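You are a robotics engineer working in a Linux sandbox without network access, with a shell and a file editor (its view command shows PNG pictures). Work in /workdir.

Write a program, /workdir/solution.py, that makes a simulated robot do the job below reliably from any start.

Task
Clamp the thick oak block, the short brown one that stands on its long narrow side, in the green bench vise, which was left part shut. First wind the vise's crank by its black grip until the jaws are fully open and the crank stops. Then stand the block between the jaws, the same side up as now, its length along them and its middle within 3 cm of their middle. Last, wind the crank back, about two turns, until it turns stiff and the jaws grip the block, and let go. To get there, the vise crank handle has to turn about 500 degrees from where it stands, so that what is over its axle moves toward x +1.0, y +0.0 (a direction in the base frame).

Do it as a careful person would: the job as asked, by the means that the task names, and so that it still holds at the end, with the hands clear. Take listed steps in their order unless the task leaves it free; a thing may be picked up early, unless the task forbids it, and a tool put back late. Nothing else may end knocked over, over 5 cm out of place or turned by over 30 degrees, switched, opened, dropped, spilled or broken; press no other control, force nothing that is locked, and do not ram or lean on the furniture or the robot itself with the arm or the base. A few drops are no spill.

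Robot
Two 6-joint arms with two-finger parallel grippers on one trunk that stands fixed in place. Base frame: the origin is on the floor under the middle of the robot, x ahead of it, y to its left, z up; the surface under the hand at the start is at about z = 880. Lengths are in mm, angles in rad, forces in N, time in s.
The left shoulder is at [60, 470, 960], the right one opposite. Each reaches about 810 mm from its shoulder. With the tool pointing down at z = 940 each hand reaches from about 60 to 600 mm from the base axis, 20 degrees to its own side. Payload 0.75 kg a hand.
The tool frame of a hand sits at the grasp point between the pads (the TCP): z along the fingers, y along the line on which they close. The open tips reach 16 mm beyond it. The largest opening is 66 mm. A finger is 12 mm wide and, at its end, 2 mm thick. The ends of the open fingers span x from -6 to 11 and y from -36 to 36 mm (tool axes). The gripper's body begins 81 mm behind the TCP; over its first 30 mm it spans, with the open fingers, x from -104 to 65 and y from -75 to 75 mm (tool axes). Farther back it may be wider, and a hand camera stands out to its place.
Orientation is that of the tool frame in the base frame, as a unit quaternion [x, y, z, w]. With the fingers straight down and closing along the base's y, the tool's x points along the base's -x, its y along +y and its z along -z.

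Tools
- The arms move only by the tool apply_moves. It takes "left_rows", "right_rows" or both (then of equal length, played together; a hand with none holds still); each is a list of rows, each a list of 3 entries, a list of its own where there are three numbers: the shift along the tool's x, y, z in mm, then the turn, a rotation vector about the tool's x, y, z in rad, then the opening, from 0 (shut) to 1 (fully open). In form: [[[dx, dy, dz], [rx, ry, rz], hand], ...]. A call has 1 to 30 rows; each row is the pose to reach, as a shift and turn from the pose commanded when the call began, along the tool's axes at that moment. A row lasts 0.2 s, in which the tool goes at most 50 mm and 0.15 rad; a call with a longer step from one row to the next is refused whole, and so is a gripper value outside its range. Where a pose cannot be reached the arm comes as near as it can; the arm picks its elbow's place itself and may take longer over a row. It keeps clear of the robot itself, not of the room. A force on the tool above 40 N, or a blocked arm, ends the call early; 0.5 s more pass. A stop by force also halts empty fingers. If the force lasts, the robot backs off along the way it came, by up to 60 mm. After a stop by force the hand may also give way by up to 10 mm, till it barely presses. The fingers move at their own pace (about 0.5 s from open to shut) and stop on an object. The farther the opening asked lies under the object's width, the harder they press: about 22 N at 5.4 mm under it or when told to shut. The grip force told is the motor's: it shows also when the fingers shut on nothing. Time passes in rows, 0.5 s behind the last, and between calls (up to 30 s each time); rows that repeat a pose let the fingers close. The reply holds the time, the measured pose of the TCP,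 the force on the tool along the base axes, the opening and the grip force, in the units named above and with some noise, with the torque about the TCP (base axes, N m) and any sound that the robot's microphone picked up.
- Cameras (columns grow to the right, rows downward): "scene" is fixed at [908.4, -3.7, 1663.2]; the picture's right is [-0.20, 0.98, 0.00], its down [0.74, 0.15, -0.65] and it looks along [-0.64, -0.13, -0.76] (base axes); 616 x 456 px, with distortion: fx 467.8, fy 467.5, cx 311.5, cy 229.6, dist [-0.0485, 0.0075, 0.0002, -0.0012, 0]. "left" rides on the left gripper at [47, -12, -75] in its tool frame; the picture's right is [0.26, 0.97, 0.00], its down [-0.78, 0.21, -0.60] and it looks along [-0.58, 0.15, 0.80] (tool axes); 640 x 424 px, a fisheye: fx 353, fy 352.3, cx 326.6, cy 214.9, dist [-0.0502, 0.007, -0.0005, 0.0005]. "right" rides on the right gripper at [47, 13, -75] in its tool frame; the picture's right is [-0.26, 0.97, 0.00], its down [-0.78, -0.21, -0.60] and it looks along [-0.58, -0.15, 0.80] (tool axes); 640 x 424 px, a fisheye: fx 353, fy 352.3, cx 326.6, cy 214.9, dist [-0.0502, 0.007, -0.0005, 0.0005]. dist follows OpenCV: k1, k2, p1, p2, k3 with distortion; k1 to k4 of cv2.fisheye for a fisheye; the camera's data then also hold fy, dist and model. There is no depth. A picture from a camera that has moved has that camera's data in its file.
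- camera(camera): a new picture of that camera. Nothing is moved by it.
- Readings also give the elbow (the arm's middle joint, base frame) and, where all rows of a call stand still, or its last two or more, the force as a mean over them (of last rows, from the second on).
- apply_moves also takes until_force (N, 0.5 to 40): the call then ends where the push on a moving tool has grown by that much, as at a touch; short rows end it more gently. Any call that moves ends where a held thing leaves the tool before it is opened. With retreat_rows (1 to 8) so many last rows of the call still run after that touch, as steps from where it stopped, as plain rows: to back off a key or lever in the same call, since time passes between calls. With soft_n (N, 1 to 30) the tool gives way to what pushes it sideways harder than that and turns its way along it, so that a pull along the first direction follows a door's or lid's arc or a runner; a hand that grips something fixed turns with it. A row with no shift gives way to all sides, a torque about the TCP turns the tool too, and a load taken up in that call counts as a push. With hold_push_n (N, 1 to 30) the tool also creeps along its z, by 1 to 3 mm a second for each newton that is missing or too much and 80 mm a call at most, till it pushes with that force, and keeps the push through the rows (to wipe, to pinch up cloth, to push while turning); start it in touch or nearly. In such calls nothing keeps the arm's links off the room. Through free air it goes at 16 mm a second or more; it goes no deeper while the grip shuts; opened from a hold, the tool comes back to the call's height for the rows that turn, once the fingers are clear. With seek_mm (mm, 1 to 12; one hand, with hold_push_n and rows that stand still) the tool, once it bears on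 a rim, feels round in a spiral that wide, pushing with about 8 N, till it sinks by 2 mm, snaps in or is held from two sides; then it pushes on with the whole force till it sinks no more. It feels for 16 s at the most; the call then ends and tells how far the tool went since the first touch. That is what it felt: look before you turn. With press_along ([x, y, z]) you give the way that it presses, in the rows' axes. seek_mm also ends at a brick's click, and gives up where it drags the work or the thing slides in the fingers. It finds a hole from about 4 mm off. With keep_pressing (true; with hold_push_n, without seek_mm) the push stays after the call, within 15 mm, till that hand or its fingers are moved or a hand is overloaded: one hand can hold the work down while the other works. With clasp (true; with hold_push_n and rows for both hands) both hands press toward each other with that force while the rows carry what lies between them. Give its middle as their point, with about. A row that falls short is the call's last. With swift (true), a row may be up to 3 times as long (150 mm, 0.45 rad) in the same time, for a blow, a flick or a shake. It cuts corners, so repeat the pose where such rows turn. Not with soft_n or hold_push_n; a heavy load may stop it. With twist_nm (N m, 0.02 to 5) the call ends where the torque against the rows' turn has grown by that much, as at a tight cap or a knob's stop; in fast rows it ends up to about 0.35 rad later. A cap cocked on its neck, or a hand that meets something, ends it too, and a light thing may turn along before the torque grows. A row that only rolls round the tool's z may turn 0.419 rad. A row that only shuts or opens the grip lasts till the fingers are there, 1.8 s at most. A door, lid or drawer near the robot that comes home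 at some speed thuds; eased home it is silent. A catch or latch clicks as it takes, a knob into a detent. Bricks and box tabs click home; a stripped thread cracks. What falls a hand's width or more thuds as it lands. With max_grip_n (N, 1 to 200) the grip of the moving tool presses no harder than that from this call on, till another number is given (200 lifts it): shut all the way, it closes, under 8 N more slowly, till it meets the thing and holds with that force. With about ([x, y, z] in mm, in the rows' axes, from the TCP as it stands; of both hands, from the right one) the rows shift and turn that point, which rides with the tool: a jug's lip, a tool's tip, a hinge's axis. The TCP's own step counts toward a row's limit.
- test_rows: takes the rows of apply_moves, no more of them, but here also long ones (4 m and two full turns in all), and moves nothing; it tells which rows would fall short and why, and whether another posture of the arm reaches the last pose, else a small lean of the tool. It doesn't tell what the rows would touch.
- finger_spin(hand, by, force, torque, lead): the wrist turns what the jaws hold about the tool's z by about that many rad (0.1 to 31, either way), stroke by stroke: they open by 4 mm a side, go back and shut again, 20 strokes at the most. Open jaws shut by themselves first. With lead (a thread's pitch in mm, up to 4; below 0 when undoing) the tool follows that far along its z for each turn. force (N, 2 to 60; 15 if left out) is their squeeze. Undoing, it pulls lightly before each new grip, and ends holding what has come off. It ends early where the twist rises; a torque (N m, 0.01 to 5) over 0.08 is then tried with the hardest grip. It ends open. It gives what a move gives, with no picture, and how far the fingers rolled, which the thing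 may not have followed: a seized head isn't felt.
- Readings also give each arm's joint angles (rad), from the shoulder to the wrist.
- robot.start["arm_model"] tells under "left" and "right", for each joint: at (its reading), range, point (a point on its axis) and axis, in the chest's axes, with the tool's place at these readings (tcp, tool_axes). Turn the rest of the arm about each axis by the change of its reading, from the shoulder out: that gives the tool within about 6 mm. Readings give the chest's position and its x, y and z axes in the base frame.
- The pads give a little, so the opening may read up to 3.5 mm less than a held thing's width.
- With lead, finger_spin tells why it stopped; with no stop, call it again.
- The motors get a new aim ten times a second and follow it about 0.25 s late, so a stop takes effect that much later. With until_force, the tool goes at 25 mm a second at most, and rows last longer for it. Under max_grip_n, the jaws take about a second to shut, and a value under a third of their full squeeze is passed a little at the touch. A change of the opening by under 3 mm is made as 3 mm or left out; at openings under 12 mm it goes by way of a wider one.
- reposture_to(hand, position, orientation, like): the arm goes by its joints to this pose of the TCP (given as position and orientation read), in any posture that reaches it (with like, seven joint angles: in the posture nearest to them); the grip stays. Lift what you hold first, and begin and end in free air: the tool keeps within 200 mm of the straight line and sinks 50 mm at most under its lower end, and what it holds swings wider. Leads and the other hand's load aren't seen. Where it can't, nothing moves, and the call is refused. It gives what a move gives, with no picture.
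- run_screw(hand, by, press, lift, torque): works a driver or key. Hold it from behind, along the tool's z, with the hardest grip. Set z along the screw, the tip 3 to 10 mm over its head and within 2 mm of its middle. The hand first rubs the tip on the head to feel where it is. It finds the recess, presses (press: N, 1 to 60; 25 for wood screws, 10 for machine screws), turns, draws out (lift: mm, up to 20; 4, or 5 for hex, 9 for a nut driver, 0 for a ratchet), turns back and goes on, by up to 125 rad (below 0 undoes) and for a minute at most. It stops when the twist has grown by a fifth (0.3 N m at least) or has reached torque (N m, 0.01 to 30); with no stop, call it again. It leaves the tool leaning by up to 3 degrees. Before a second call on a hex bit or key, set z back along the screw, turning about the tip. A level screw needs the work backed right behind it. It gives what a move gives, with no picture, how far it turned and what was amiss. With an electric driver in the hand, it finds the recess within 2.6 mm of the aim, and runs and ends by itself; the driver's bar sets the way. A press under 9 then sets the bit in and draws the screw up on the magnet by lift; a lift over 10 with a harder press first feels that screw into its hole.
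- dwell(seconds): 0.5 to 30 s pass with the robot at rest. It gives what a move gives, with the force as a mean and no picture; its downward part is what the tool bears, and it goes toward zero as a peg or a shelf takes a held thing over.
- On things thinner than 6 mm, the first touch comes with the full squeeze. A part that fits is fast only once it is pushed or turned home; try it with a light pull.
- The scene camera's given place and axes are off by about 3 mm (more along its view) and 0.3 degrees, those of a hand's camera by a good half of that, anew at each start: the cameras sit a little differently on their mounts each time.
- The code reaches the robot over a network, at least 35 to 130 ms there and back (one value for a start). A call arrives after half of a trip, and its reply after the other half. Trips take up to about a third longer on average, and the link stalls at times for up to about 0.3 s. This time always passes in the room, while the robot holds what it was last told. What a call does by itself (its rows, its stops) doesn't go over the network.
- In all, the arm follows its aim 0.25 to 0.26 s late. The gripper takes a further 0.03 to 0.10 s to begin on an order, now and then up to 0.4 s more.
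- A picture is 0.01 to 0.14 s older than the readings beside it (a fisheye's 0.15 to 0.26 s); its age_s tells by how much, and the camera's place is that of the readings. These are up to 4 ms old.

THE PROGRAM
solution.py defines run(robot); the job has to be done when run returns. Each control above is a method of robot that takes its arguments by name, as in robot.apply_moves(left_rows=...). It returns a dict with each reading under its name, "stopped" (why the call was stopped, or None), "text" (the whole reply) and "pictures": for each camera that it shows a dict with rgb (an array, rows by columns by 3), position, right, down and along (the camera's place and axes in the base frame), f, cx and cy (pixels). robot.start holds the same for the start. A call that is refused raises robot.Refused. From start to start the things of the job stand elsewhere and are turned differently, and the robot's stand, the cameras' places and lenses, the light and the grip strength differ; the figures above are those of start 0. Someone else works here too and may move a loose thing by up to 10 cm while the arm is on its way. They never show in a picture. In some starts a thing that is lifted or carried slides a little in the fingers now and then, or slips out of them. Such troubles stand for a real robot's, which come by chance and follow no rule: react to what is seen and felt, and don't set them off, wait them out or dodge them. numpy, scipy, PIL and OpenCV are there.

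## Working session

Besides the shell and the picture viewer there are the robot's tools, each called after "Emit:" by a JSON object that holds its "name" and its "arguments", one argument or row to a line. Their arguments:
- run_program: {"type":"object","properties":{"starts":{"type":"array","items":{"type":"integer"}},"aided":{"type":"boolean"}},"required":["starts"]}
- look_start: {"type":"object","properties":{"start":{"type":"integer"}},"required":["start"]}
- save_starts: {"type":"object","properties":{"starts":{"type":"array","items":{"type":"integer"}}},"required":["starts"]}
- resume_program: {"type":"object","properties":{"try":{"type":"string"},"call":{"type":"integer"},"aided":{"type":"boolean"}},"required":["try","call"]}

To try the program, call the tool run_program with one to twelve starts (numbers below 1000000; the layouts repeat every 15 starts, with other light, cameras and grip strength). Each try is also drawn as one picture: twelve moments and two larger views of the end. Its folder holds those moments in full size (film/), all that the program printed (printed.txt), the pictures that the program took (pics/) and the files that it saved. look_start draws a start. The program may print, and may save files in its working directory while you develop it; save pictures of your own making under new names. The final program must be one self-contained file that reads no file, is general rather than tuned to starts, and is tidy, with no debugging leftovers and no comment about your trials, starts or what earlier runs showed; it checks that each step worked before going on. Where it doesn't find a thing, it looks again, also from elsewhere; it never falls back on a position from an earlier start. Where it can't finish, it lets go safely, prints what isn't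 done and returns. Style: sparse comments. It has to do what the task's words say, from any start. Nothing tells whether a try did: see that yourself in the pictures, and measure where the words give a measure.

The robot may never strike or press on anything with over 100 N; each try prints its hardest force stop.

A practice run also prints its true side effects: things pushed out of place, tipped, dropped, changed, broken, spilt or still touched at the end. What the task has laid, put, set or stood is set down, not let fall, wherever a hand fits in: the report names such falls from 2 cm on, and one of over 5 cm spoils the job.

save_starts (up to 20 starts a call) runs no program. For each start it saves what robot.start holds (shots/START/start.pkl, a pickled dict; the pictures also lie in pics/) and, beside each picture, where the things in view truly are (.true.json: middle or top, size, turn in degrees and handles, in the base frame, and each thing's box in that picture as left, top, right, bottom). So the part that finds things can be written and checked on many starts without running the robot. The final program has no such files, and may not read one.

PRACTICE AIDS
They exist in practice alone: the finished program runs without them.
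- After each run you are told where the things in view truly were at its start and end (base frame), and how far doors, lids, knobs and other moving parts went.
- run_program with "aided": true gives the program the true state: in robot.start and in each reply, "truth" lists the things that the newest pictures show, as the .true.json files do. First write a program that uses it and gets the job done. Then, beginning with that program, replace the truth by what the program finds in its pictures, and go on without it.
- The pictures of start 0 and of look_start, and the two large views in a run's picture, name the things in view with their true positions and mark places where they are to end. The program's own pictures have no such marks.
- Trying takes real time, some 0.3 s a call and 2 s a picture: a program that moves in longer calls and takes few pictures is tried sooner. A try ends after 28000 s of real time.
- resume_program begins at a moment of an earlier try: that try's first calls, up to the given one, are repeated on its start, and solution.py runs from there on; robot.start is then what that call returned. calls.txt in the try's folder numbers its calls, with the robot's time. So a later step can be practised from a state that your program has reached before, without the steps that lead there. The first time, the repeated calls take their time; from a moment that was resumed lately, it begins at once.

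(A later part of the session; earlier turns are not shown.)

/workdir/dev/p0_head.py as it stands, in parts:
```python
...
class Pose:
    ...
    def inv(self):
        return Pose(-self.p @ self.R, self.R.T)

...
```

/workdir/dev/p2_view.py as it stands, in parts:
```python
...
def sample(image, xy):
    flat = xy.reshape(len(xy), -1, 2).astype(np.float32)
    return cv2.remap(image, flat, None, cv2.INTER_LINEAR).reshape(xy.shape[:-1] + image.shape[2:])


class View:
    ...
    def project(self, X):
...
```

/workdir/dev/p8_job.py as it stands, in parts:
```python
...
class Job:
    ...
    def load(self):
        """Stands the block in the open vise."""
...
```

View /workdir/pics/m.png

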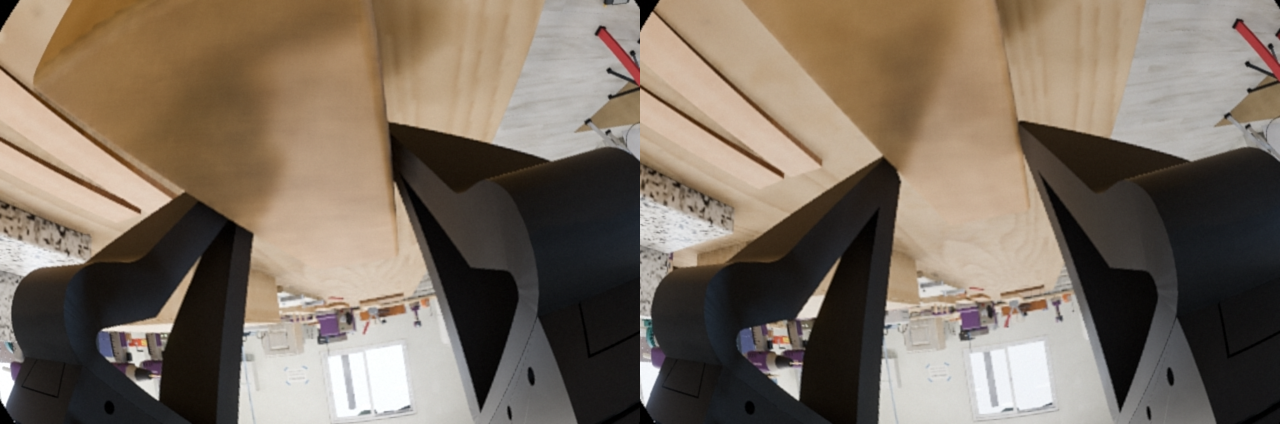

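```bash
cd /workdir/dev; cat > t35.py <<'E'
from dv import *
ims=[]
for d in ('042','041'):
    H=pickle.load(open(f'../runs/{d}_start69/hold.pkl','rb')); st=H['start']
    pose=Pose(st['right_position'],Rotation.from_quat(st['right_orientation']).as_matrix())
    v=View(H['right']['pictures']['right'],'right'); im=v.rgb.copy(); mount=pose.inv()*v.pose
    z=np.arange(-30,22.0)
    for x,c in((-6,(255,0,0)),(2.5,(0,255,0)),(11,(0,255,255))):
        P=np.column_stack([0*z+x,0*z-np.sign(mount.p[1])*19,z]); xy=v.project(pose(P))
        for p in xy[::2]: cv2.circle(im,tuple(p.round().astype(int)),1,c,-1)
        if x==2.5: print(np.round(sample(v.tone,xy[None])[0].mean(1)).astype(int))
    ims.append(cv2.resize(im[100:424,100:424,::-1],None,fx=1.7,fy=1.7))
cv2.imwrite('/workdir/pics/m.png',np.hstack(ims))
E
python3 t35.py
```

```text
[141 141 140 138 139 139 138 140 140 139 136 135 133 131 130 124 121 117 145 221 232 234 236 235 232 231 229 228 228 226 223 220 218 216 215 213 211 211 211 212 212 211 210 210 209 209 210 210 210
 211 212 213]
[138 137 138 138 137 137 137 136 137 135 134 134 135 134 134 134 134 135 135 135 134 134 132 132 133 132 131 131 132 131 134 139 139 150 149 162 185 198 205 211 226 257 272 269 257 248 244 242 240
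 238 238 238]
```

View /workdir/pics/m.png

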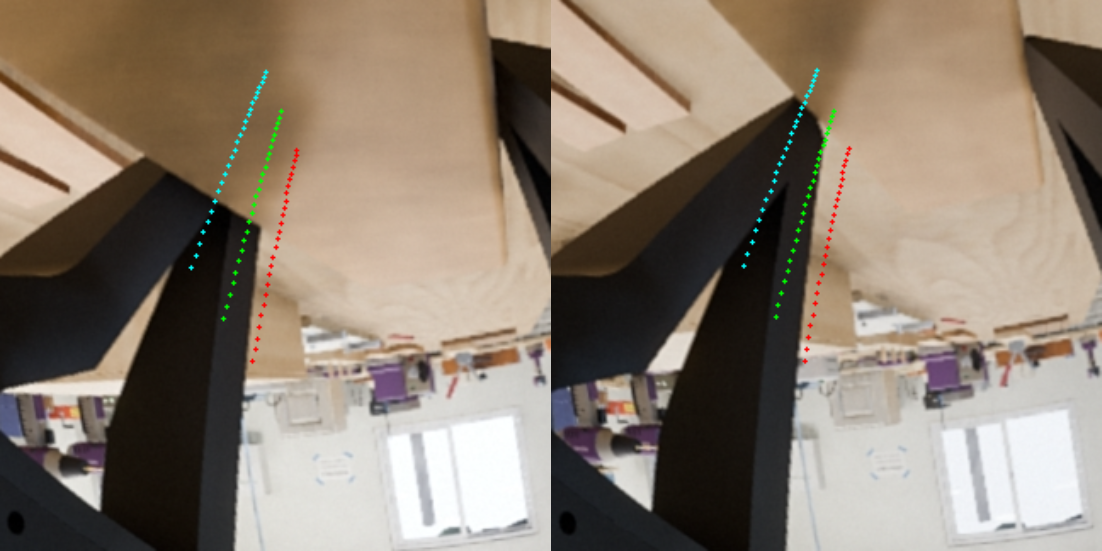

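```bash
cd /workdir/runs; python3 - <<'E'
import numpy as np,pickle
np.set_printoptions(precision=1,suppress=True,linewidth=200)
for d in ['016_start44','017_start44','016_start48','017_start48','033_start72','033_start69']:
    R=pickle.load(open(d+'/rec.pkl','rb'))
    I=[i for i,r in enumerate(R) if r['stopped'] and 'left the tool' in r['stopped']]
    if not I: print(d,'no loss'); continue
    i=I[0]; H=[k for k in range(i+1) if 33<R[k]['w']<41 or k==i]
    if not H[:-1]: print(d,[(round(r['clock'],1),r['pose'][0],r['w']) for r in R[:i+1]][-4:],R[i]['stopped'][:30]); continue
    print(d,[(round(R[k]['clock']-R[H[0]]['clock'],1),R[k]['pose'][0]-R[H[0]]['pose'][0],R[k]['w']) for k in H][:6],R[i]['stopped'][:20])
E
```

```text
016_start44 [(0.0, array([0., 0., 0.]), 37.5), (8.9, array([-26.9,  14.9,  24.9]), 37.5), (9.9, array([-21.2,  12.6,  36.2]), 37.5), (10.8, array([-19.1,  11.8,  30.9]), 37.5), (13.5, array([-26.4,  17.2, 105. ]), 0.0)] stopped in row 8 (le
017_start44 [(0.0, array([0., 0., 0.]), 37.5), (1.6, array([-9. ,  2.7, 12.5]), 37.5), (2.9, array([-18.3,  11.1,   0.3]), 37.5), (4.0, array([-18.5,  11.9,  30.4]), 37.5), (6.6, array([-66. ,  37.7, 168.6]), 37.5), (10.6, array([-214. , -146.3,  186. ]), 37.5)] stopped in row 13 (l
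016_start48 [(0.0, array([0., 0., 0.]), 37.8), (8.0, array([-1.5, -0.4, 17.5]), 37.7), (9.0, array([ 0.3,  0.7, 23.2]), 37.7), (10.1, array([ 0.7,  1.4, 35.5]), 37.7), (12.0, array([  5.9,   1.1, 103.3]), 0.0)] stopped in row 4 (ri
017_start48 no loss
033_start72 [(0.0, array([0., 0., 0.]), 37.4), (6.4, array([-1. ,  0.4, 20. ]), 37.4), (8.1, array([ 0.4, -0.3, 43.2]), 0.0)] stopped in row 2 (ri
033_start69 [(0.0, array([0., 0., 0.]), 37.7), (7.0, array([-2.7, -1.6, 23.3]), 37.7), (7.9, array([ 0.7, -0.3, 32.6]), 37.7), (11.2, array([-105.9,    7.1,  166. ]), 37.7), (14.1, array([-272.6,   18.7,  172.3]), 37.7), (15.1, array([-273.7,   17.1,  166.7]), 37.7)] stopped in row 3 (ri
```

```bash
cd /workdir/runs; python3 - <<'E'
import numpy as np,pickle
for d in ['016_start44','016_start48']:
    R=pickle.load(open(d+'/rec.pkl','rb'))
    H=[r for r in R if 33<r['w']<41][:4]
    C=[l.split() for l in open(d+'/calls.txt')]
    print(d,[(next(c[0] for c in C if abs(float(c[1])-r['clock'])<0.25),round(r['pose'][0][2])) for r in H])
E
```

```text
016_start44 [('98', 950), ('100', 975), ('101', 986), ('102', 981)]
016_start48 [('109', 954), ('111', 971), ('112', 977), ('113', 989)]
```

```bash
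cd /workdir/dev; ls; cat build.sh; wc -l p*.py; cat p0_head.py p8_job.py
```

```text
a.txt
b.txt
build.sh
c.txt
cal.py
col.py
common.py
dbg.py
dims.pkl
dv.py
e1.py
e2.py
e3.py
e4.py
e5.py
e6.py
ed.py
kin.py
lg.sh
mont.py
mot.py
o000_left.jpg
o000_right.jpg
o000_scene.jpg
p0_head.py
p1_shape.py
p2_view.py
p3_find.py
p4_arm.py
p5_crank.py
p6_block.py
p8_job.py
rect.py
t1.py
t10.py
t11.py
t12.py
t13.py
t14.py
t15.py
t16.py
t17.py
t18.py
t19.py
t2.py
t20.py
t21.py
t22.py
t23.py
t24.py
t25.py
t26.py
t27.py
t28.py
t29.py
t3.py
t30.py
t31.py
t32.py
t33.py
t34.py
t35.py
t4.py
t5.py
t6.py
t7.py
t8.py
t9.py
x1.py
x10.py
x11.py
x2.py
x3.py
x4.py
x5.py
x6.py
x7.py
x8.py
x9.py
#!/bin/bash
cd /workdir/dev
if [ "$1" = final ]; then cat p[0-9]_*.py | grep -v '# DBG$' > ../solution.py
else cat p[0-9]_*.py dbg.py $1 > ../solution.py; fi
python3 -m py_compile ../solution.py && wc -l ../solution.py; rm -rf ../__pycache__
   63 p0_head.py
  137 p1_shape.py
  217 p2_view.py
   77 p3_find.py
  273 p4_arm.py
  227 p5_crank.py
  344 p6_block.py
  168 p8_job.py
 1506 total
"""Open the bench vise by its crank, stand the oak block between the jaws and clamp it."""
from collections import namedtuple
from contextlib import suppress
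from itertools import chain, groupby, islice, product

import cv2
import numpy as np
from scipy.spatial.transform import Rotation

BENCH = 880.0
EYE = np.eye(3)
UP = EYE[2]
rad = np.radians


def rot(v):
    return cv2.Rodrigues(np.asarray(v, float))[0]


def rotvec(m):
    return Rotation.from_matrix(m).as_rotvec()


def norm(v):
    return np.linalg.norm(v, axis=-1)


def unit(v):
    return v / np.maximum(norm(v), 1e-9)[..., None]


def grid(xs, ys, z=0.0):
    return np.array([(x, y, z) for x in xs for y in ys], float)


class Pose:
    def __init__(self, p, R=EYE):
        self.p, self.R = np.array(p, float), np.array(R, float)

    def __call__(self, x):
        return np.asarray(x, float) @ self.R.T + self.p

    def __mul__(self, other):
        return Pose(self(other.p), self.R @ other.R)

    def inv(self):
        return Pose(-self.p @ self.R, self.R.T)

    def shifted(self, d):
        return Pose(self.p + d, self.R)

    def gap(self, other):
        return norm(self.p - other.p), norm(rotvec(self.R.T @ other.R))

    @property
    def yaw(self):
        return np.arctan2(self.R[1, 0] - self.R[0, 1], self.R[0, 0] + self.R[1, 1])


def upright(x, y, z, yaw):
    return Pose([x, y, z], rot(UP * yaw))


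# ---------------------------------------------------------------- the job

CLUTTER = [slab(-1500, 70, 1500, 0, 90)]
CLAMPED = (50 - BLOCK[1]) / LEAD


class Job:
    def __init__(self, robot):
        self.robot = robot
        self.arms = [Arm(robot, "left"), Arm(robot, "right")]
        self.angle, self.loaded = rad(500), False
        self.vise = self.crank = None
        self.handler = Handler(self)

    def look(self, camera):
        reply = self.robot.camera(camera=camera)
        DBG_KEEP(self, reply, camera)  # DBG
        return View(reply["pictures"][camera], camera)

    def blockers(self, camera, vise=True):
        solids = [solid for arm in self.arms if arm.side != camera for solid in arm.solids()]
        return solids + ([(vise_shape(self.angle), self.vise)] if vise else [])

    def obstacles(self, arm, clutter=True):
        others = [solid for other in self.arms if other is not arm for solid in other.solids()]
        if self.vise is None:
            return [([slab(200, 1500, 1500, BENCH - 45, BENCH + 170)], ORIGIN)] + others
        return [(BENCH_SHAPE + (CLUTTER + IN_JAWS) * clutter + vise_shape(self.angle), self.vise)] + others

    def align(self, view, hiding=()):
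        """Corrects a camera's place so that it shows the vise where it is taken to be."""
        shift, tilt = (3.0, 0.2) if view.camera == "scene" else (9.0, 2.5)
        S = merged(freedoms(self.vise, [shift] * 3, [tilt] * 3, view.pose.p), freedoms(self.vise, [3] * 3, crank=4))
        blockers = [*self.blockers(view.camera, vise=False), *hiding, (BENCH_SHAPE, self.vise)]
        fit = search(view, vise_shape, self.vise, self.angle, S, blockers)
        DBG_ALIGN(self, view, fit, blockers)  # DBG
        if fit.match < 0.24 or fit.count < 40:
            return False
        view.pose = self.vise * fit.pose.inv() * view.pose
        return True

    def park(self, other=None):
        for arm in self.arms:
            q = arm.solve(Pose(arm.shoulder + [220, 0, 220], leaning(0)))
            if arm is not other and np.abs(arm.q - q).max() > 0.15:
                arm.travel(q, self.obstacles(arm))

    def views(self, places):
        """Yields the scene's picture, and then hand cameras' pictures of the places from high above."""
        self.park()
        yield self.look("scene")
        for place in places:
            arm = min(self.arms, key=lambda arm: norm(arm.shoulder - place))
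            x, y, _ = place - arm.shoulder
            axes = rot(UP * np.arctan2(y, x)) @ leaning(0)
            pose = arm.drawn_in(Pose(place - axes @ arm.mount([0, 0, 430]), axes), 0.9)
            self.park(other=arm)
            if arm.travel(arm.solve(pose), self.obstacles(arm)):
                yield self.look(arm.side)

    def locate_vise(self):
        first, best = View(self.robot.start["pictures"]["scene"], "scene"), None
        for view in chain([first], self.views(grid((450,), (-250, 150, -550, 450), BENCH))):
            fit = find_vise(view, self.angle, self.blockers(view.camera, vise=False))
            if fit is not None and fit.match > 0.3 and (best is None or fit.score > best.score):
                best = fit
            LOG("vise", view.camera, fit and (fit.pose.p, np.degrees(fit.pose.yaw), fit.score, fit.match, fit.count))  # DBG
            if best is not None and best.score > (45 if view is first else 28):
                self.vise = upright(*best.pose.p[:2], BENCH, best.pose.yaw)
                return
        raise Unfinished("the vise was not found")

    def locate_block(self, tried):
        """The likeliest pose of the block; each failed try there counts against it. Once handled, it may lie."""
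        last, found = self.handler.left_at, []
        if last is None:
            places = sorted(self.vise(grid((-60,), (-230, 230, -420, 420))), key=lambda p: norm(p - self.vise.p))
            rests, area = [STANDING], (self.vise.p, 700)
        else:
            places = grid(last[0] + np.array([0, -90]), last[1] + np.array([-60, 60]), BENCH)
            rests, area = [STANDING, LYING], (last, 270)
        for view in self.views(p for p in places if p[0] > 300):
            if view.camera != "scene":
                self.align(view)
            for rest in rests:
                fits = find_block(view, self.vise, self.blockers(view.camera), rest, *area)
                DBG_CANDS(self, view, fits)  # DBG
                for fit in fits:
                    block = upright(*fit.pose.p[:2], BENCH, (fit.pose * rest.inv()).yaw) * rest
                    found.append((fit.cover - 0.4 * sum(norm(block.p - other.p) < 22 for other in tried), block))
            if any(merit > 1.4 for merit, _ in found):
                break
        merit, block = max(found, key=lambda item: item[0], default=(0, None))
        if merit < 0.4:
            raise Unfinished("the block was not found where a hand can take it")
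        return block

    def standing(self, cameras):
        """Whether the block is seen upright in the middle of the jaws, by these cameras or else from above."""
        seat = self.vise * in_vise(np.pi / 2)
        for view in chain(map(self.look, cameras), self.views([self.vise.p])):
            if self.align(view, [(block_shape(), seat)]):
                fit = search(view, block_shape, seat, 0.0, freedoms(seat, (15, 5, 3), (1, 1.5, 2)), self.blockers(view.camera))
                LOG("standing", view.camera, fit.match, fit.count, seat.inv()(fit.pose.p))  # DBG
                if fit.match > 0.34 and fit.count > 25:
                    return all(np.abs(seat.inv()(fit.pose.p)) < [25, 10, 9])
        return False

    def put_in(self):
        """Brings the held block into the vise. True once it is seen standing there."""
        handler = self.handler
        set_down = handler.place()
        self.loaded = self.standing(handler.cameras)
        for _ in range(3):
            if self.loaded and not set_down:
                set_down = handler.reseat()
                self.loaded = self.standing(handler.cameras)
        if self.loaded and not set_down:
            print("Not done: the block fell in between the jaws and could not be set down anew")
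        return self.loaded

    def load(self):
        """Stands the block in the open vise."""
        handler, tried, tippings = self.handler, [], 0
        for _ in range(12):
            block = self.locate_block(tried)
            if block.R[2, 2] < 0.5:
                tippings += 1
                if tippings > 4:
                    raise Unfinished("the block has fallen over and could not be stood up again")
                handled = handler.tip_up(block)
            elif (handled := handler.pick(block, handler.plan(block))) and self.put_in():
                return
            tried += [] if handled else [block]
        raise Unfinished("the block does not stand in the vise")

    def wind(self, way, due, doubt, trouble):
        self.park(other=self.crank.arm)
        if not self.crank.wind(way, due, doubt):
            raise Unfinished(trouble)
        LOG("WOUND", np.degrees(self.angle))  # DBG

    def run(self):
        self.locate_vise()
        self.crank = Crank(self)
        self.wind(-1, rad(3), rad(8), "the crank is not at its open stop")
        self.load()
        self.wind(1, CLAMPED + rad(10), rad(25), "the crank did not turn stiff on the block")
        if not self.standing([self.crank.arm.side]):
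            raise Unfinished("the pictures do not show the block in the middle of the jaws")

    def finish(self):
        self.handler.put_back()
        if self.crank is not None:
            self.crank.leave()
        self.park()


def run(robot):
    job = Job(robot)
    try:
        job.run()
    except (Unfinished, robot.Refused) as trouble:
        print("Not done:", trouble)
    else:
        print("The block is clamped in the vise.")
    with suppress(robot.Refused):
        job.finish()
```

```bash
cd /workdir/dev; cat p6_block.py
```

```text
# ---------------------------------------------------------------- the block

OVER_JAWS = JAW_Z - SLIDE_Z
HOVER = OVER_JAWS + 28
Carry = namedtuple("Carry", "arm grip turn lean share")
FINGERTIPS = np.array([2.5, 0, 16])


def on_block(turn, tilt):
    """The tool on the block, shallow enough for the fingertips to stay above the jaws."""
    return upright(0, 0, 0, turn) * Pose(UP * (BLOCK[2] / 2 - 7), leaning(tilt))


def on_edge(along, lean, tilt, spin):
    """The shut fingertips on the lying block, just inside the edge over its foot."""
    axes = rot([-rad(lean), 0, 0]) @ leaning(tilt) @ rot(UP * spin)
    return LYING.inv() * Pose([along, BLOCK[2] / 2 - 9, BLOCK[1]] - axes @ FINGERTIPS, axes)


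def in_vise(turn, lean=0.0, above=0.0):
    """The block over its seat. Higher up it may lean toward the arm, which gains reach."""
    foot = Pose(UP * (SLIDE_Z + above), rot([0, rad(lean) * ramp(above, 25, OVER_JAWS + 10), 0]))
    return foot * upright(0, 0, BLOCK[2] / 2, turn)


def way_over(arm, start, hover, share):
    """The tool's stops from the bench to over the vise; it rises, level, over the given share of the way."""
    turn = rot(max(share, 0) * rotvec(hover.R @ start.R.T)[2] * UP)
    via = Pose(hover.p + (1 - share) * (start.p - hover.p) * [1, 1, 0], turn @ start.R)
    elbow = min(0.8, arm.solve(hover)[2])
    return [arm.drawn_in(start.shifted(30 * UP), elbow), arm.drawn_in(via, elbow), hover]


class Handler:
    """Takes the block to the vise with one hand, while the other hand's camera watches it go in."""

    def __init__(self, job):
        self.job = job
        self.carry = self.arm = self.grip = self.left_at = None
        self.trail, self.cameras = [], ["scene"]

    def plan(self, block):
        """The easiest hold and way over for a block that stands there; None if there is none."""
        job, holds = self.job, []
        vise = [(vise_shape(job.angle), job.vise)]
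        for arm, side, tilt, turn, lean in product(job.arms, (0, np.pi), range(-70, 71, 5), (np.pi / 2, -np.pi / 2),
                                                   (0, 5, -5, 10, -10)):
            grip, hover = on_block(side, tilt), job.vise * in_vise(turn, lean, HOVER)
            ends = [pose * grip for pose in (block, hover.shifted(15 * UP), job.vise * in_vise(turn))]
            ease = min(arm.ease(arm.solve(pose)) for pose in ends)
            if ease > 0.02:
                room = min(arm.room(arm.solve(ends[0]), [*vise, (BENCH_SHAPE, job.vise)]),
                           distance(ends[2](HAND_POINTS[4:]), vise) + 5)
                cost = abs(tilt) / 500 + 0.1 * (tilt < 0) + abs(lean) / 200 + block.gap(hover)[1] / 10
                if room > 10:
                    holds.append((min(room, 30) / 150 - cost, ease, Carry(arm, grip, turn, lean, 0)))
        options = []
        for merit, ease, carry in sorted(holds, key=lambda hold: -hold[0] - min(hold[1], 0.4))[:25]:
            arm, grip = carry.arm, carry.grip
            body = np.vstack([grip.inv()(BLOCK_POINTS), HAND_POINTS])
            for share in (-0.15, 0, 0.2, 0.4, 0.6):
                stops = way_over(arm, block * grip, job.vise * in_vise(carry.turn, carry.lean, HOVER) * grip, share)
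                postures = [arm.solve(pose) for pose in (block * grip, *stops)]
                path = legs(postures, 0.08)
                least = min(ease, *map(arm.ease, path))
                poses = [arm.at(q) for q in (postures[0], *path)]
                gaps = np.array([distance(pose(body), vise) for pose in poses])
                gone = norm(np.array([pose.p for pose in poses]) - poses[0].p)
                gap = min(gaps[gone > 45].min(), 25) if gaps.min() > min(20, gaps[0] - 3) else 0
                tilt = max(np.arccos(min(1, (pose * grip.inv()).R[2, 2])) for pose in poses)
                if least > 0.02 and gap > 10 and tilt < 0.45:
                    options.append((merit + min(least, 0.4) + gap / 100 - abs(share) / 50, carry._replace(share=share)))
                    DBG_OPT(options[-1][0], arm.side, np.degrees(np.arccos(-grip.R[2, 2])), carry.turn, carry.lean, share, least, gap, np.degrees(tilt))  # DBG
        DBG_OPT()  # DBG
        return max(options, key=lambda option: option[0])[1] if options else None

    def sight(self, camera, block, shift, least):
        """The block in a new picture, near a guess; None if it is not there."""
        view, blockers = self.job.look(camera), self.job.blockers(camera)
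        fit = max((search(view, block_shape, block, 0.0, loose(view, block, s, s / 2), blockers) for s in (shift, 2 * shift)),
                  key=lambda fit: fit.score)
        DBG_BLOCK(self.job, view, fit)  # DBG
        there = fit.count > 30 and fit.cover + 2 * fit.match > least and woodiness(view, fit.pose, blockers) > 0.7
        return fit.pose if there else None

    def viewpoint(self, arm, block, grip):
        """A posture from which the hand's camera has all of the block in view."""
        hold, options = block * grip, []
        for far, turn in product((230, 200, 270), (0, -15, 15, -30, 30, 45)):
            axes = hold.R @ rot([0, rad(turn), 0])
            ray = axes @ arm.mount.R @ unit(np.array([0, -0.25, 1]))
            q = arm.solve(arm.drawn_in(Pose(block.p - far * ray - axes @ arm.mount.p, axes), 0.6))
            if arm.ease(q) > 0.05:
                room = arm.room(q, self.job.obstacles(arm))
                options.append((min(room, 55) - abs(turn) / 5 - abs(far - 230) / 10, tuple(q)))
        return np.array(max(options)[1]) if options else None

    def close_in(self, arm, block, grip):
        """Brings the open hand to just over its hold. The block as seen from there; None if it is not."""
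        job = self.job
        job.park(other=arm)
        if not arm.travel(self.viewpoint(arm, block, grip), job.obstacles(arm)):
            return None
        seen = self.sight(arm.side, block, 14, 1.75)
        if seen is None:
            return None
        things = job.obstacles(arm, clutter=False) + [(block_shape(), seen)]
        if not arm.travel(arm.solve(arm.drawn_in((seen * grip).shifted(65 * UP), 0.55)), things):
            return None
        for _ in range(3):
            arm.reach(arm.drawn_in((seen * grip).shifted(33 * UP), 0.33), 3, 15.0, stops=2)
            before, seen = seen, self.sight(arm.side, seen, 4, 0.7)
            if seen is None:
                self.withdraw(arm, 1.0)
                return None
            if abs((seen.p - before.p) @ cross(before.R[:, 0], UP)) < 4:
                break
        return seen

    def pick(self, block, carry):
        """Takes hold of the standing block. False if that did not work."""
        seen = carry and self.close_in(carry.arm, block, carry.grip)
        if seen is None:
            return False
        arm, hold = carry.arm, seen * carry.grip
        if arm.reach(hold.shifted(14 * UP), 6, 10.0) and arm.reach(hold, 3.5, 10.0):
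            LOG("grasp off", arm.pose.p - hold.p, seen.p, arm.q, "lead", arm.aim.p - arm.pose.p)  # DBG
            self.carry, self.arm, self.grip = carry, arm, seen.inv() * arm.pose
            if abs(arm.pose.p[2] - hold.p[2]) < 6.5 and arm.fingers(0.0) and self.holding():
                self.trail = [arm.pose]
                return True
        LOG("PICK FAILED", arm.width)  # DBG
        self.left_at = seen.p
        self.withdraw(arm, 1.0)
        return False

    def plan_tipping(self, block):
        """The arm and the place of its fingertips for tipping the lying block up; None if there is none."""
        job, options, out = self.job, [], -block.R[:, 2]
        for arm, along, lean, tilt, spin in product(job.arms, range(-48, 49, 16), (15, 20, 25, 30),
                                                   range(-60, 61, 10), (0, np.pi)):
            grip = on_edge(along, lean, tilt, spin)
            poses = [(block * grip).shifted(a * out + b * UP) for a, b in ((0, 0), (40, -20), (60, 10))]
            ease = arm.ease_along(poses)
            if ease > 0.08:
                room = min(min(arm.room(arm.solve(pose), [(vise_shape(job.angle), job.vise)]),
                               pose(HAND_POINTS[4:])[:, 2].min() - BENCH) for pose in poses)
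                if room > 5:
                    cost = abs(lean - 25) / 100 + abs(tilt) / 400 + abs(along) / 600
                    options.append((min(ease, 0.25) + min(room, 25) / 100 - cost, arm, grip))
                    DBG_OPT(options[-1][0], arm.side, along, lean, tilt, np.degrees(spin), ease, room)  # DBG
        DBG_OPT()  # DBG
        return max(options, key=lambda option: option[0])[1:] if options else None

    def tip_up(self, block):
        """Stands the fallen block on its foot again, which faces where it fell: presses that edge and draws it out."""
        if (self.left_at - block.p) @ block.R[:, 2] > 0:
            block = Pose(block.p, rot(UP * np.pi) @ block.R)
        plan = self.plan_tipping(block)
        seen = plan and self.close_in(plan[0], block, plan[1])
        if seen is None:
            return False
        (arm, grip), out = plan, -block.R[:, 2]
        self.left_at = block.p + 80 * out
        if arm.fingers(0.0) and arm.reach((seen * grip).shifted(12 * UP), 2, 10.0, stops=1):
            free, went = arm.aim, True
            while went and arm.force[2] < 28 and arm.aim.p[2] > free.p[2] - 45 and arm.pose.p[2] > BENCH + 25:
                before = arm.pose.p[2]
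                went = arm.through([arm.aim.shifted(-7 * UP)])
                free = arm.aim if before - arm.pose.p[2] > 3 else free
            DBG_TIP("down", arm); self.job.look(arm.side)  # DBG
            start = arm.pose
            for _ in range(8):
                went = went and (arm.pose.p - start.p) @ out < 30 and arm.through([arm.aim.shifted(9 * out)])
                if went: DBG_TIP("draw", arm)  # DBG
            arm.through([arm.aim.shifted(15 * out + max(free.p[2] - arm.aim.p[2], 0) * UP)], 10.0)
            DBG_TIP("off", arm)  # DBG
        self.withdraw(arm, 0.0, (45, 90))
        DBG_TIP("end", arm)  # DBG
        return True

    def withdraw(self, arm, opening, heights=(30, 60)):
        """Opens the hand and lifts it clear of the block."""
        start, self.trail = arm.pose, []
        arm.fingers(opening)
        for height in heights:
            arm.reach(arm.drawn_in(start.shifted(height * UP), np.clip(arm.q[2] - 0.1, 0.3, 0.6)), 8, 12.0, stops=3)
        arm.fingers(1.0)

    def holding(self):
        return abs(self.arm.width - BLOCK[1] + 1) < 5

    def held(self):
        return self.arm.pose * self.grip.inv()

    def target(self, above):
        return self.job.vise * in_vise(self.carry.turn, self.carry.lean, above)

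    def post(self):
        """Brings the other hand's camera to where it looks along the jaws."""
        job, options = self.job, []
        watcher = next(arm for arm in job.arms if arm is not self.arm)
        centre = job.vise([0, 0, JAW_Z + 5])
        worker = [solid for above in (0, HOVER)
                  for solid in self.arm.solids(self.arm.solve(self.target(above) * self.grip))]
        for bearing, rise, far, roll in product(range(0, 360, 15), (15, 30), (270, 330), range(-180, 180, 30)):
            ray = -job.vise.R @ rot(UP * rad(bearing)) @ rot([0, -rad(rise), 0]) @ EYE[0]
            right = unit(cross(ray, UP))
            axes = np.column_stack([right, cross(ray, right), ray]) @ rot(UP * rad(roll)) @ rot([-0.15, 0, 0])
            eye = Pose(centre - far * ray, axes)
            q = watcher.solve(eye * watcher.mount.inv())
            if watcher.ease(q) > 0.15 and q[2] > 0.9:
                rays = unit(self.target(30)(BLOCK_POINTS[::5]) - eye.p)
                hidden = np.mean([cast(shape, at.inv()(eye.p), rays @ at.R).min(0) < far - 90 for shape, at in worker])
                askew = abs(abs(np.cos(rad(bearing))) - 0.4)
                options.append((-askew - 4 * hidden - far / 600 - np.abs(q - watcher.q).sum() / 20, tuple(q)))
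        things = job.obstacles(watcher)
        free = (np.array(q) for _, q in sorted(options, reverse=True) if watcher.room(np.array(q), things + worker) > 60)
        posted = any(watcher.travel(q, things) for q in islice(free, 3))
        self.cameras = [watcher.side] * posted + ["scene"]
        LOG("post", posted, watcher.pose.p, watcher.q)  # DBG

    def locate(self, block, spread):
        """The block's pose against the vise, both seen in the same pictures; None if no camera shows it."""
        job, found = self.job, None
        for camera in self.cameras:
            view, blockers = job.look(camera), job.blockers(camera)
            if job.align(view, [(block_shape(), block)]):
                fit = search(view, block_shape, block, 0.0, spread, blockers)
                DBG_HELD(job, view, fit, block)  # DBG
                if fit.match > 0.3 and fit.count > 15 and woodiness(view, fit.pose, blockers) > 0.6:
                    found, block, spread = fit.pose, fit.pose, fit.spread
        return found

    def measure(self, doubt):
        """Corrects the hold by what the cameras show, for the arm's error and for a slide in the fingers."""
        for size in (doubt, 2.5 * doubt):
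            block = self.held()
            block = self.locate(block, freedoms(block, size * np.array([6, 4, 5]), size * np.array([2, 4, 2]), self.arm.pose.p))
            if block is not None:
                self.grip = block.inv() * self.arm.pose
                return True
        return False

    def move(self, above, within, stops=3):
        return self.arm.reach(self.target(above) * self.grip, within, 12.0, stops=stops) and self.holding()

    def bring(self):
        """Lifts the block and carries it to over the jaws."""
        arm = self.arm
        if arm.q[2] < 0.78:
            arm.fold(0.85)
            LOG("fold", arm.q, arm.pose.p - self.trail[0].p, arm.force)  # DBG
        for stop in way_over(arm, self.trail[0], self.target(HOVER) * self.grip, self.carry.share):
            arrived = self.holding() and arm.reach(stop, 6, 20.0, straight=False, stops=5)
            LOG("carry", arm.pose.p - stop.p, arm.aim.p - arm.pose.p, arm.q, arm.force, arm.width, DBG_TRUE("oak corner block", "centre"))  # DBG
            if not (arrived and self.holding()):
                return False
            self.trail.append(stop)
        return True

    def line_up(self, above, doubt):
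        for _ in range(6):
            if not self.measure(doubt):
                return False
            off, doubt = (self.held()(BLOCK_POINTS) - self.target(above)(BLOCK_POINTS)) @ self.job.vise.R, 1.0
            LOG("over", above, np.abs(off).max(0))  # DBG
            if (np.abs(off) < [3.2, 8, 6]).all():
                return True
            self.move(above, 1.5)
            if not self.holding():
                return False
        return np.abs(off[:, 0]).max() < 5

    def lower(self):
        """Lets the block down until it bears, and takes the push off again."""
        arm, free, still = self.arm, self.arm.aim, 0
        while still < 2 or arm.aim.p[2] > arm.pose.p[2] - 7:
            before = arm.pose.p[2]
            if not arm.through([arm.aim.shifted(-5 * UP)]) or not self.holding() or before < BENCH + 50:
                return
            free, still = (arm.aim, 0) if before - arm.pose.p[2] > 1.5 else (free, still + 1)
            LOG("lower", self.held().p - self.target(0).p, arm.aim.p - arm.pose.p, arm.force, DBG_TRUE("oak corner block", "centre"))  # DBG
        arm.through([free.shifted(min(arm.pose.p[2] + 6 - free.p[2], 0) * UP)], 5.0)

    def insert(self):
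        """Lines the block up with the jaws and brings it in between them."""
        return (self.line_up(HOVER, 2.0) and self.move(OVER_JAWS + 9, 2) and self.line_up(OVER_JAWS + 9, 1.0)
                and self.move(OVER_JAWS - 4, 3, stops=1) and self.move(38, 3, stops=1))

    def set_down(self):
        """Stands the block on the slide between the jaws and lets go; keeps hold if it is not seated."""
        for above in (25, 15, 5):
            if not self.move(above, 3, stops=1) or (above == 25 and not self.measure(1.0)):
                return False
            LOG("down", above, self.held().p - self.target(above).p, self.arm.aim.p - self.arm.pose.p, self.arm.force, DBG_TRUE("oak corner block", "centre"))  # DBG
        self.lower()
        self.measure(1.0)
        LOG("seated", self.held().p - self.target(0).p)  # DBG
        if not self.holding() or (np.abs(self.job.vise.inv()(self.held().p) - in_vise(0).p) > [8, 18, 10]).any():
            return False
        self.left_at = self.held().p
        self.withdraw(self.arm, 0.8)
        return True

    def place(self):
        """Stands the held block in the vise and lets go. If that fails, it goes back on the bench."""
        self.post()
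        if self.bring():
            for _ in range(3):
                if self.insert() and self.set_down():
                    return True
                LOG("INSERT FAILED", self.arm.width)  # DBG
                if not self.holding():
                    break
                self.move(HOVER, 5)
        self.put_back()
        return False

    def reseat(self):
        """Takes a block that has fallen in between the jaws, lifts it a little and sets it down properly."""
        LOG("RESEAT")  # DBG
        if self.pick(self.target(0), self.carry._replace(grip=self.carry.grip.shifted(3 * UP))):
            self.grip = self.target(0).inv() * self.arm.pose
            self.post()
            if self.measure(1.5) and self.set_down():
                return True
            self.put_back()
        return False

    def put_back(self):
        if not self.trail:
            return
        arm = self.arm
        LOG("PUT BACK", arm.width)  # DBG
        for stop in self.trail[:0:-1] + [arm.drawn_in(self.trail[0].shifted(20 * UP), 0.35)]:
            if self.holding():
                arm.reach(stop, 5, 15.0, straight=False, stops=3)
        if self.holding():
            self.lower()
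        self.left_at = self.held().p
        self.withdraw(arm, 1.0)
```

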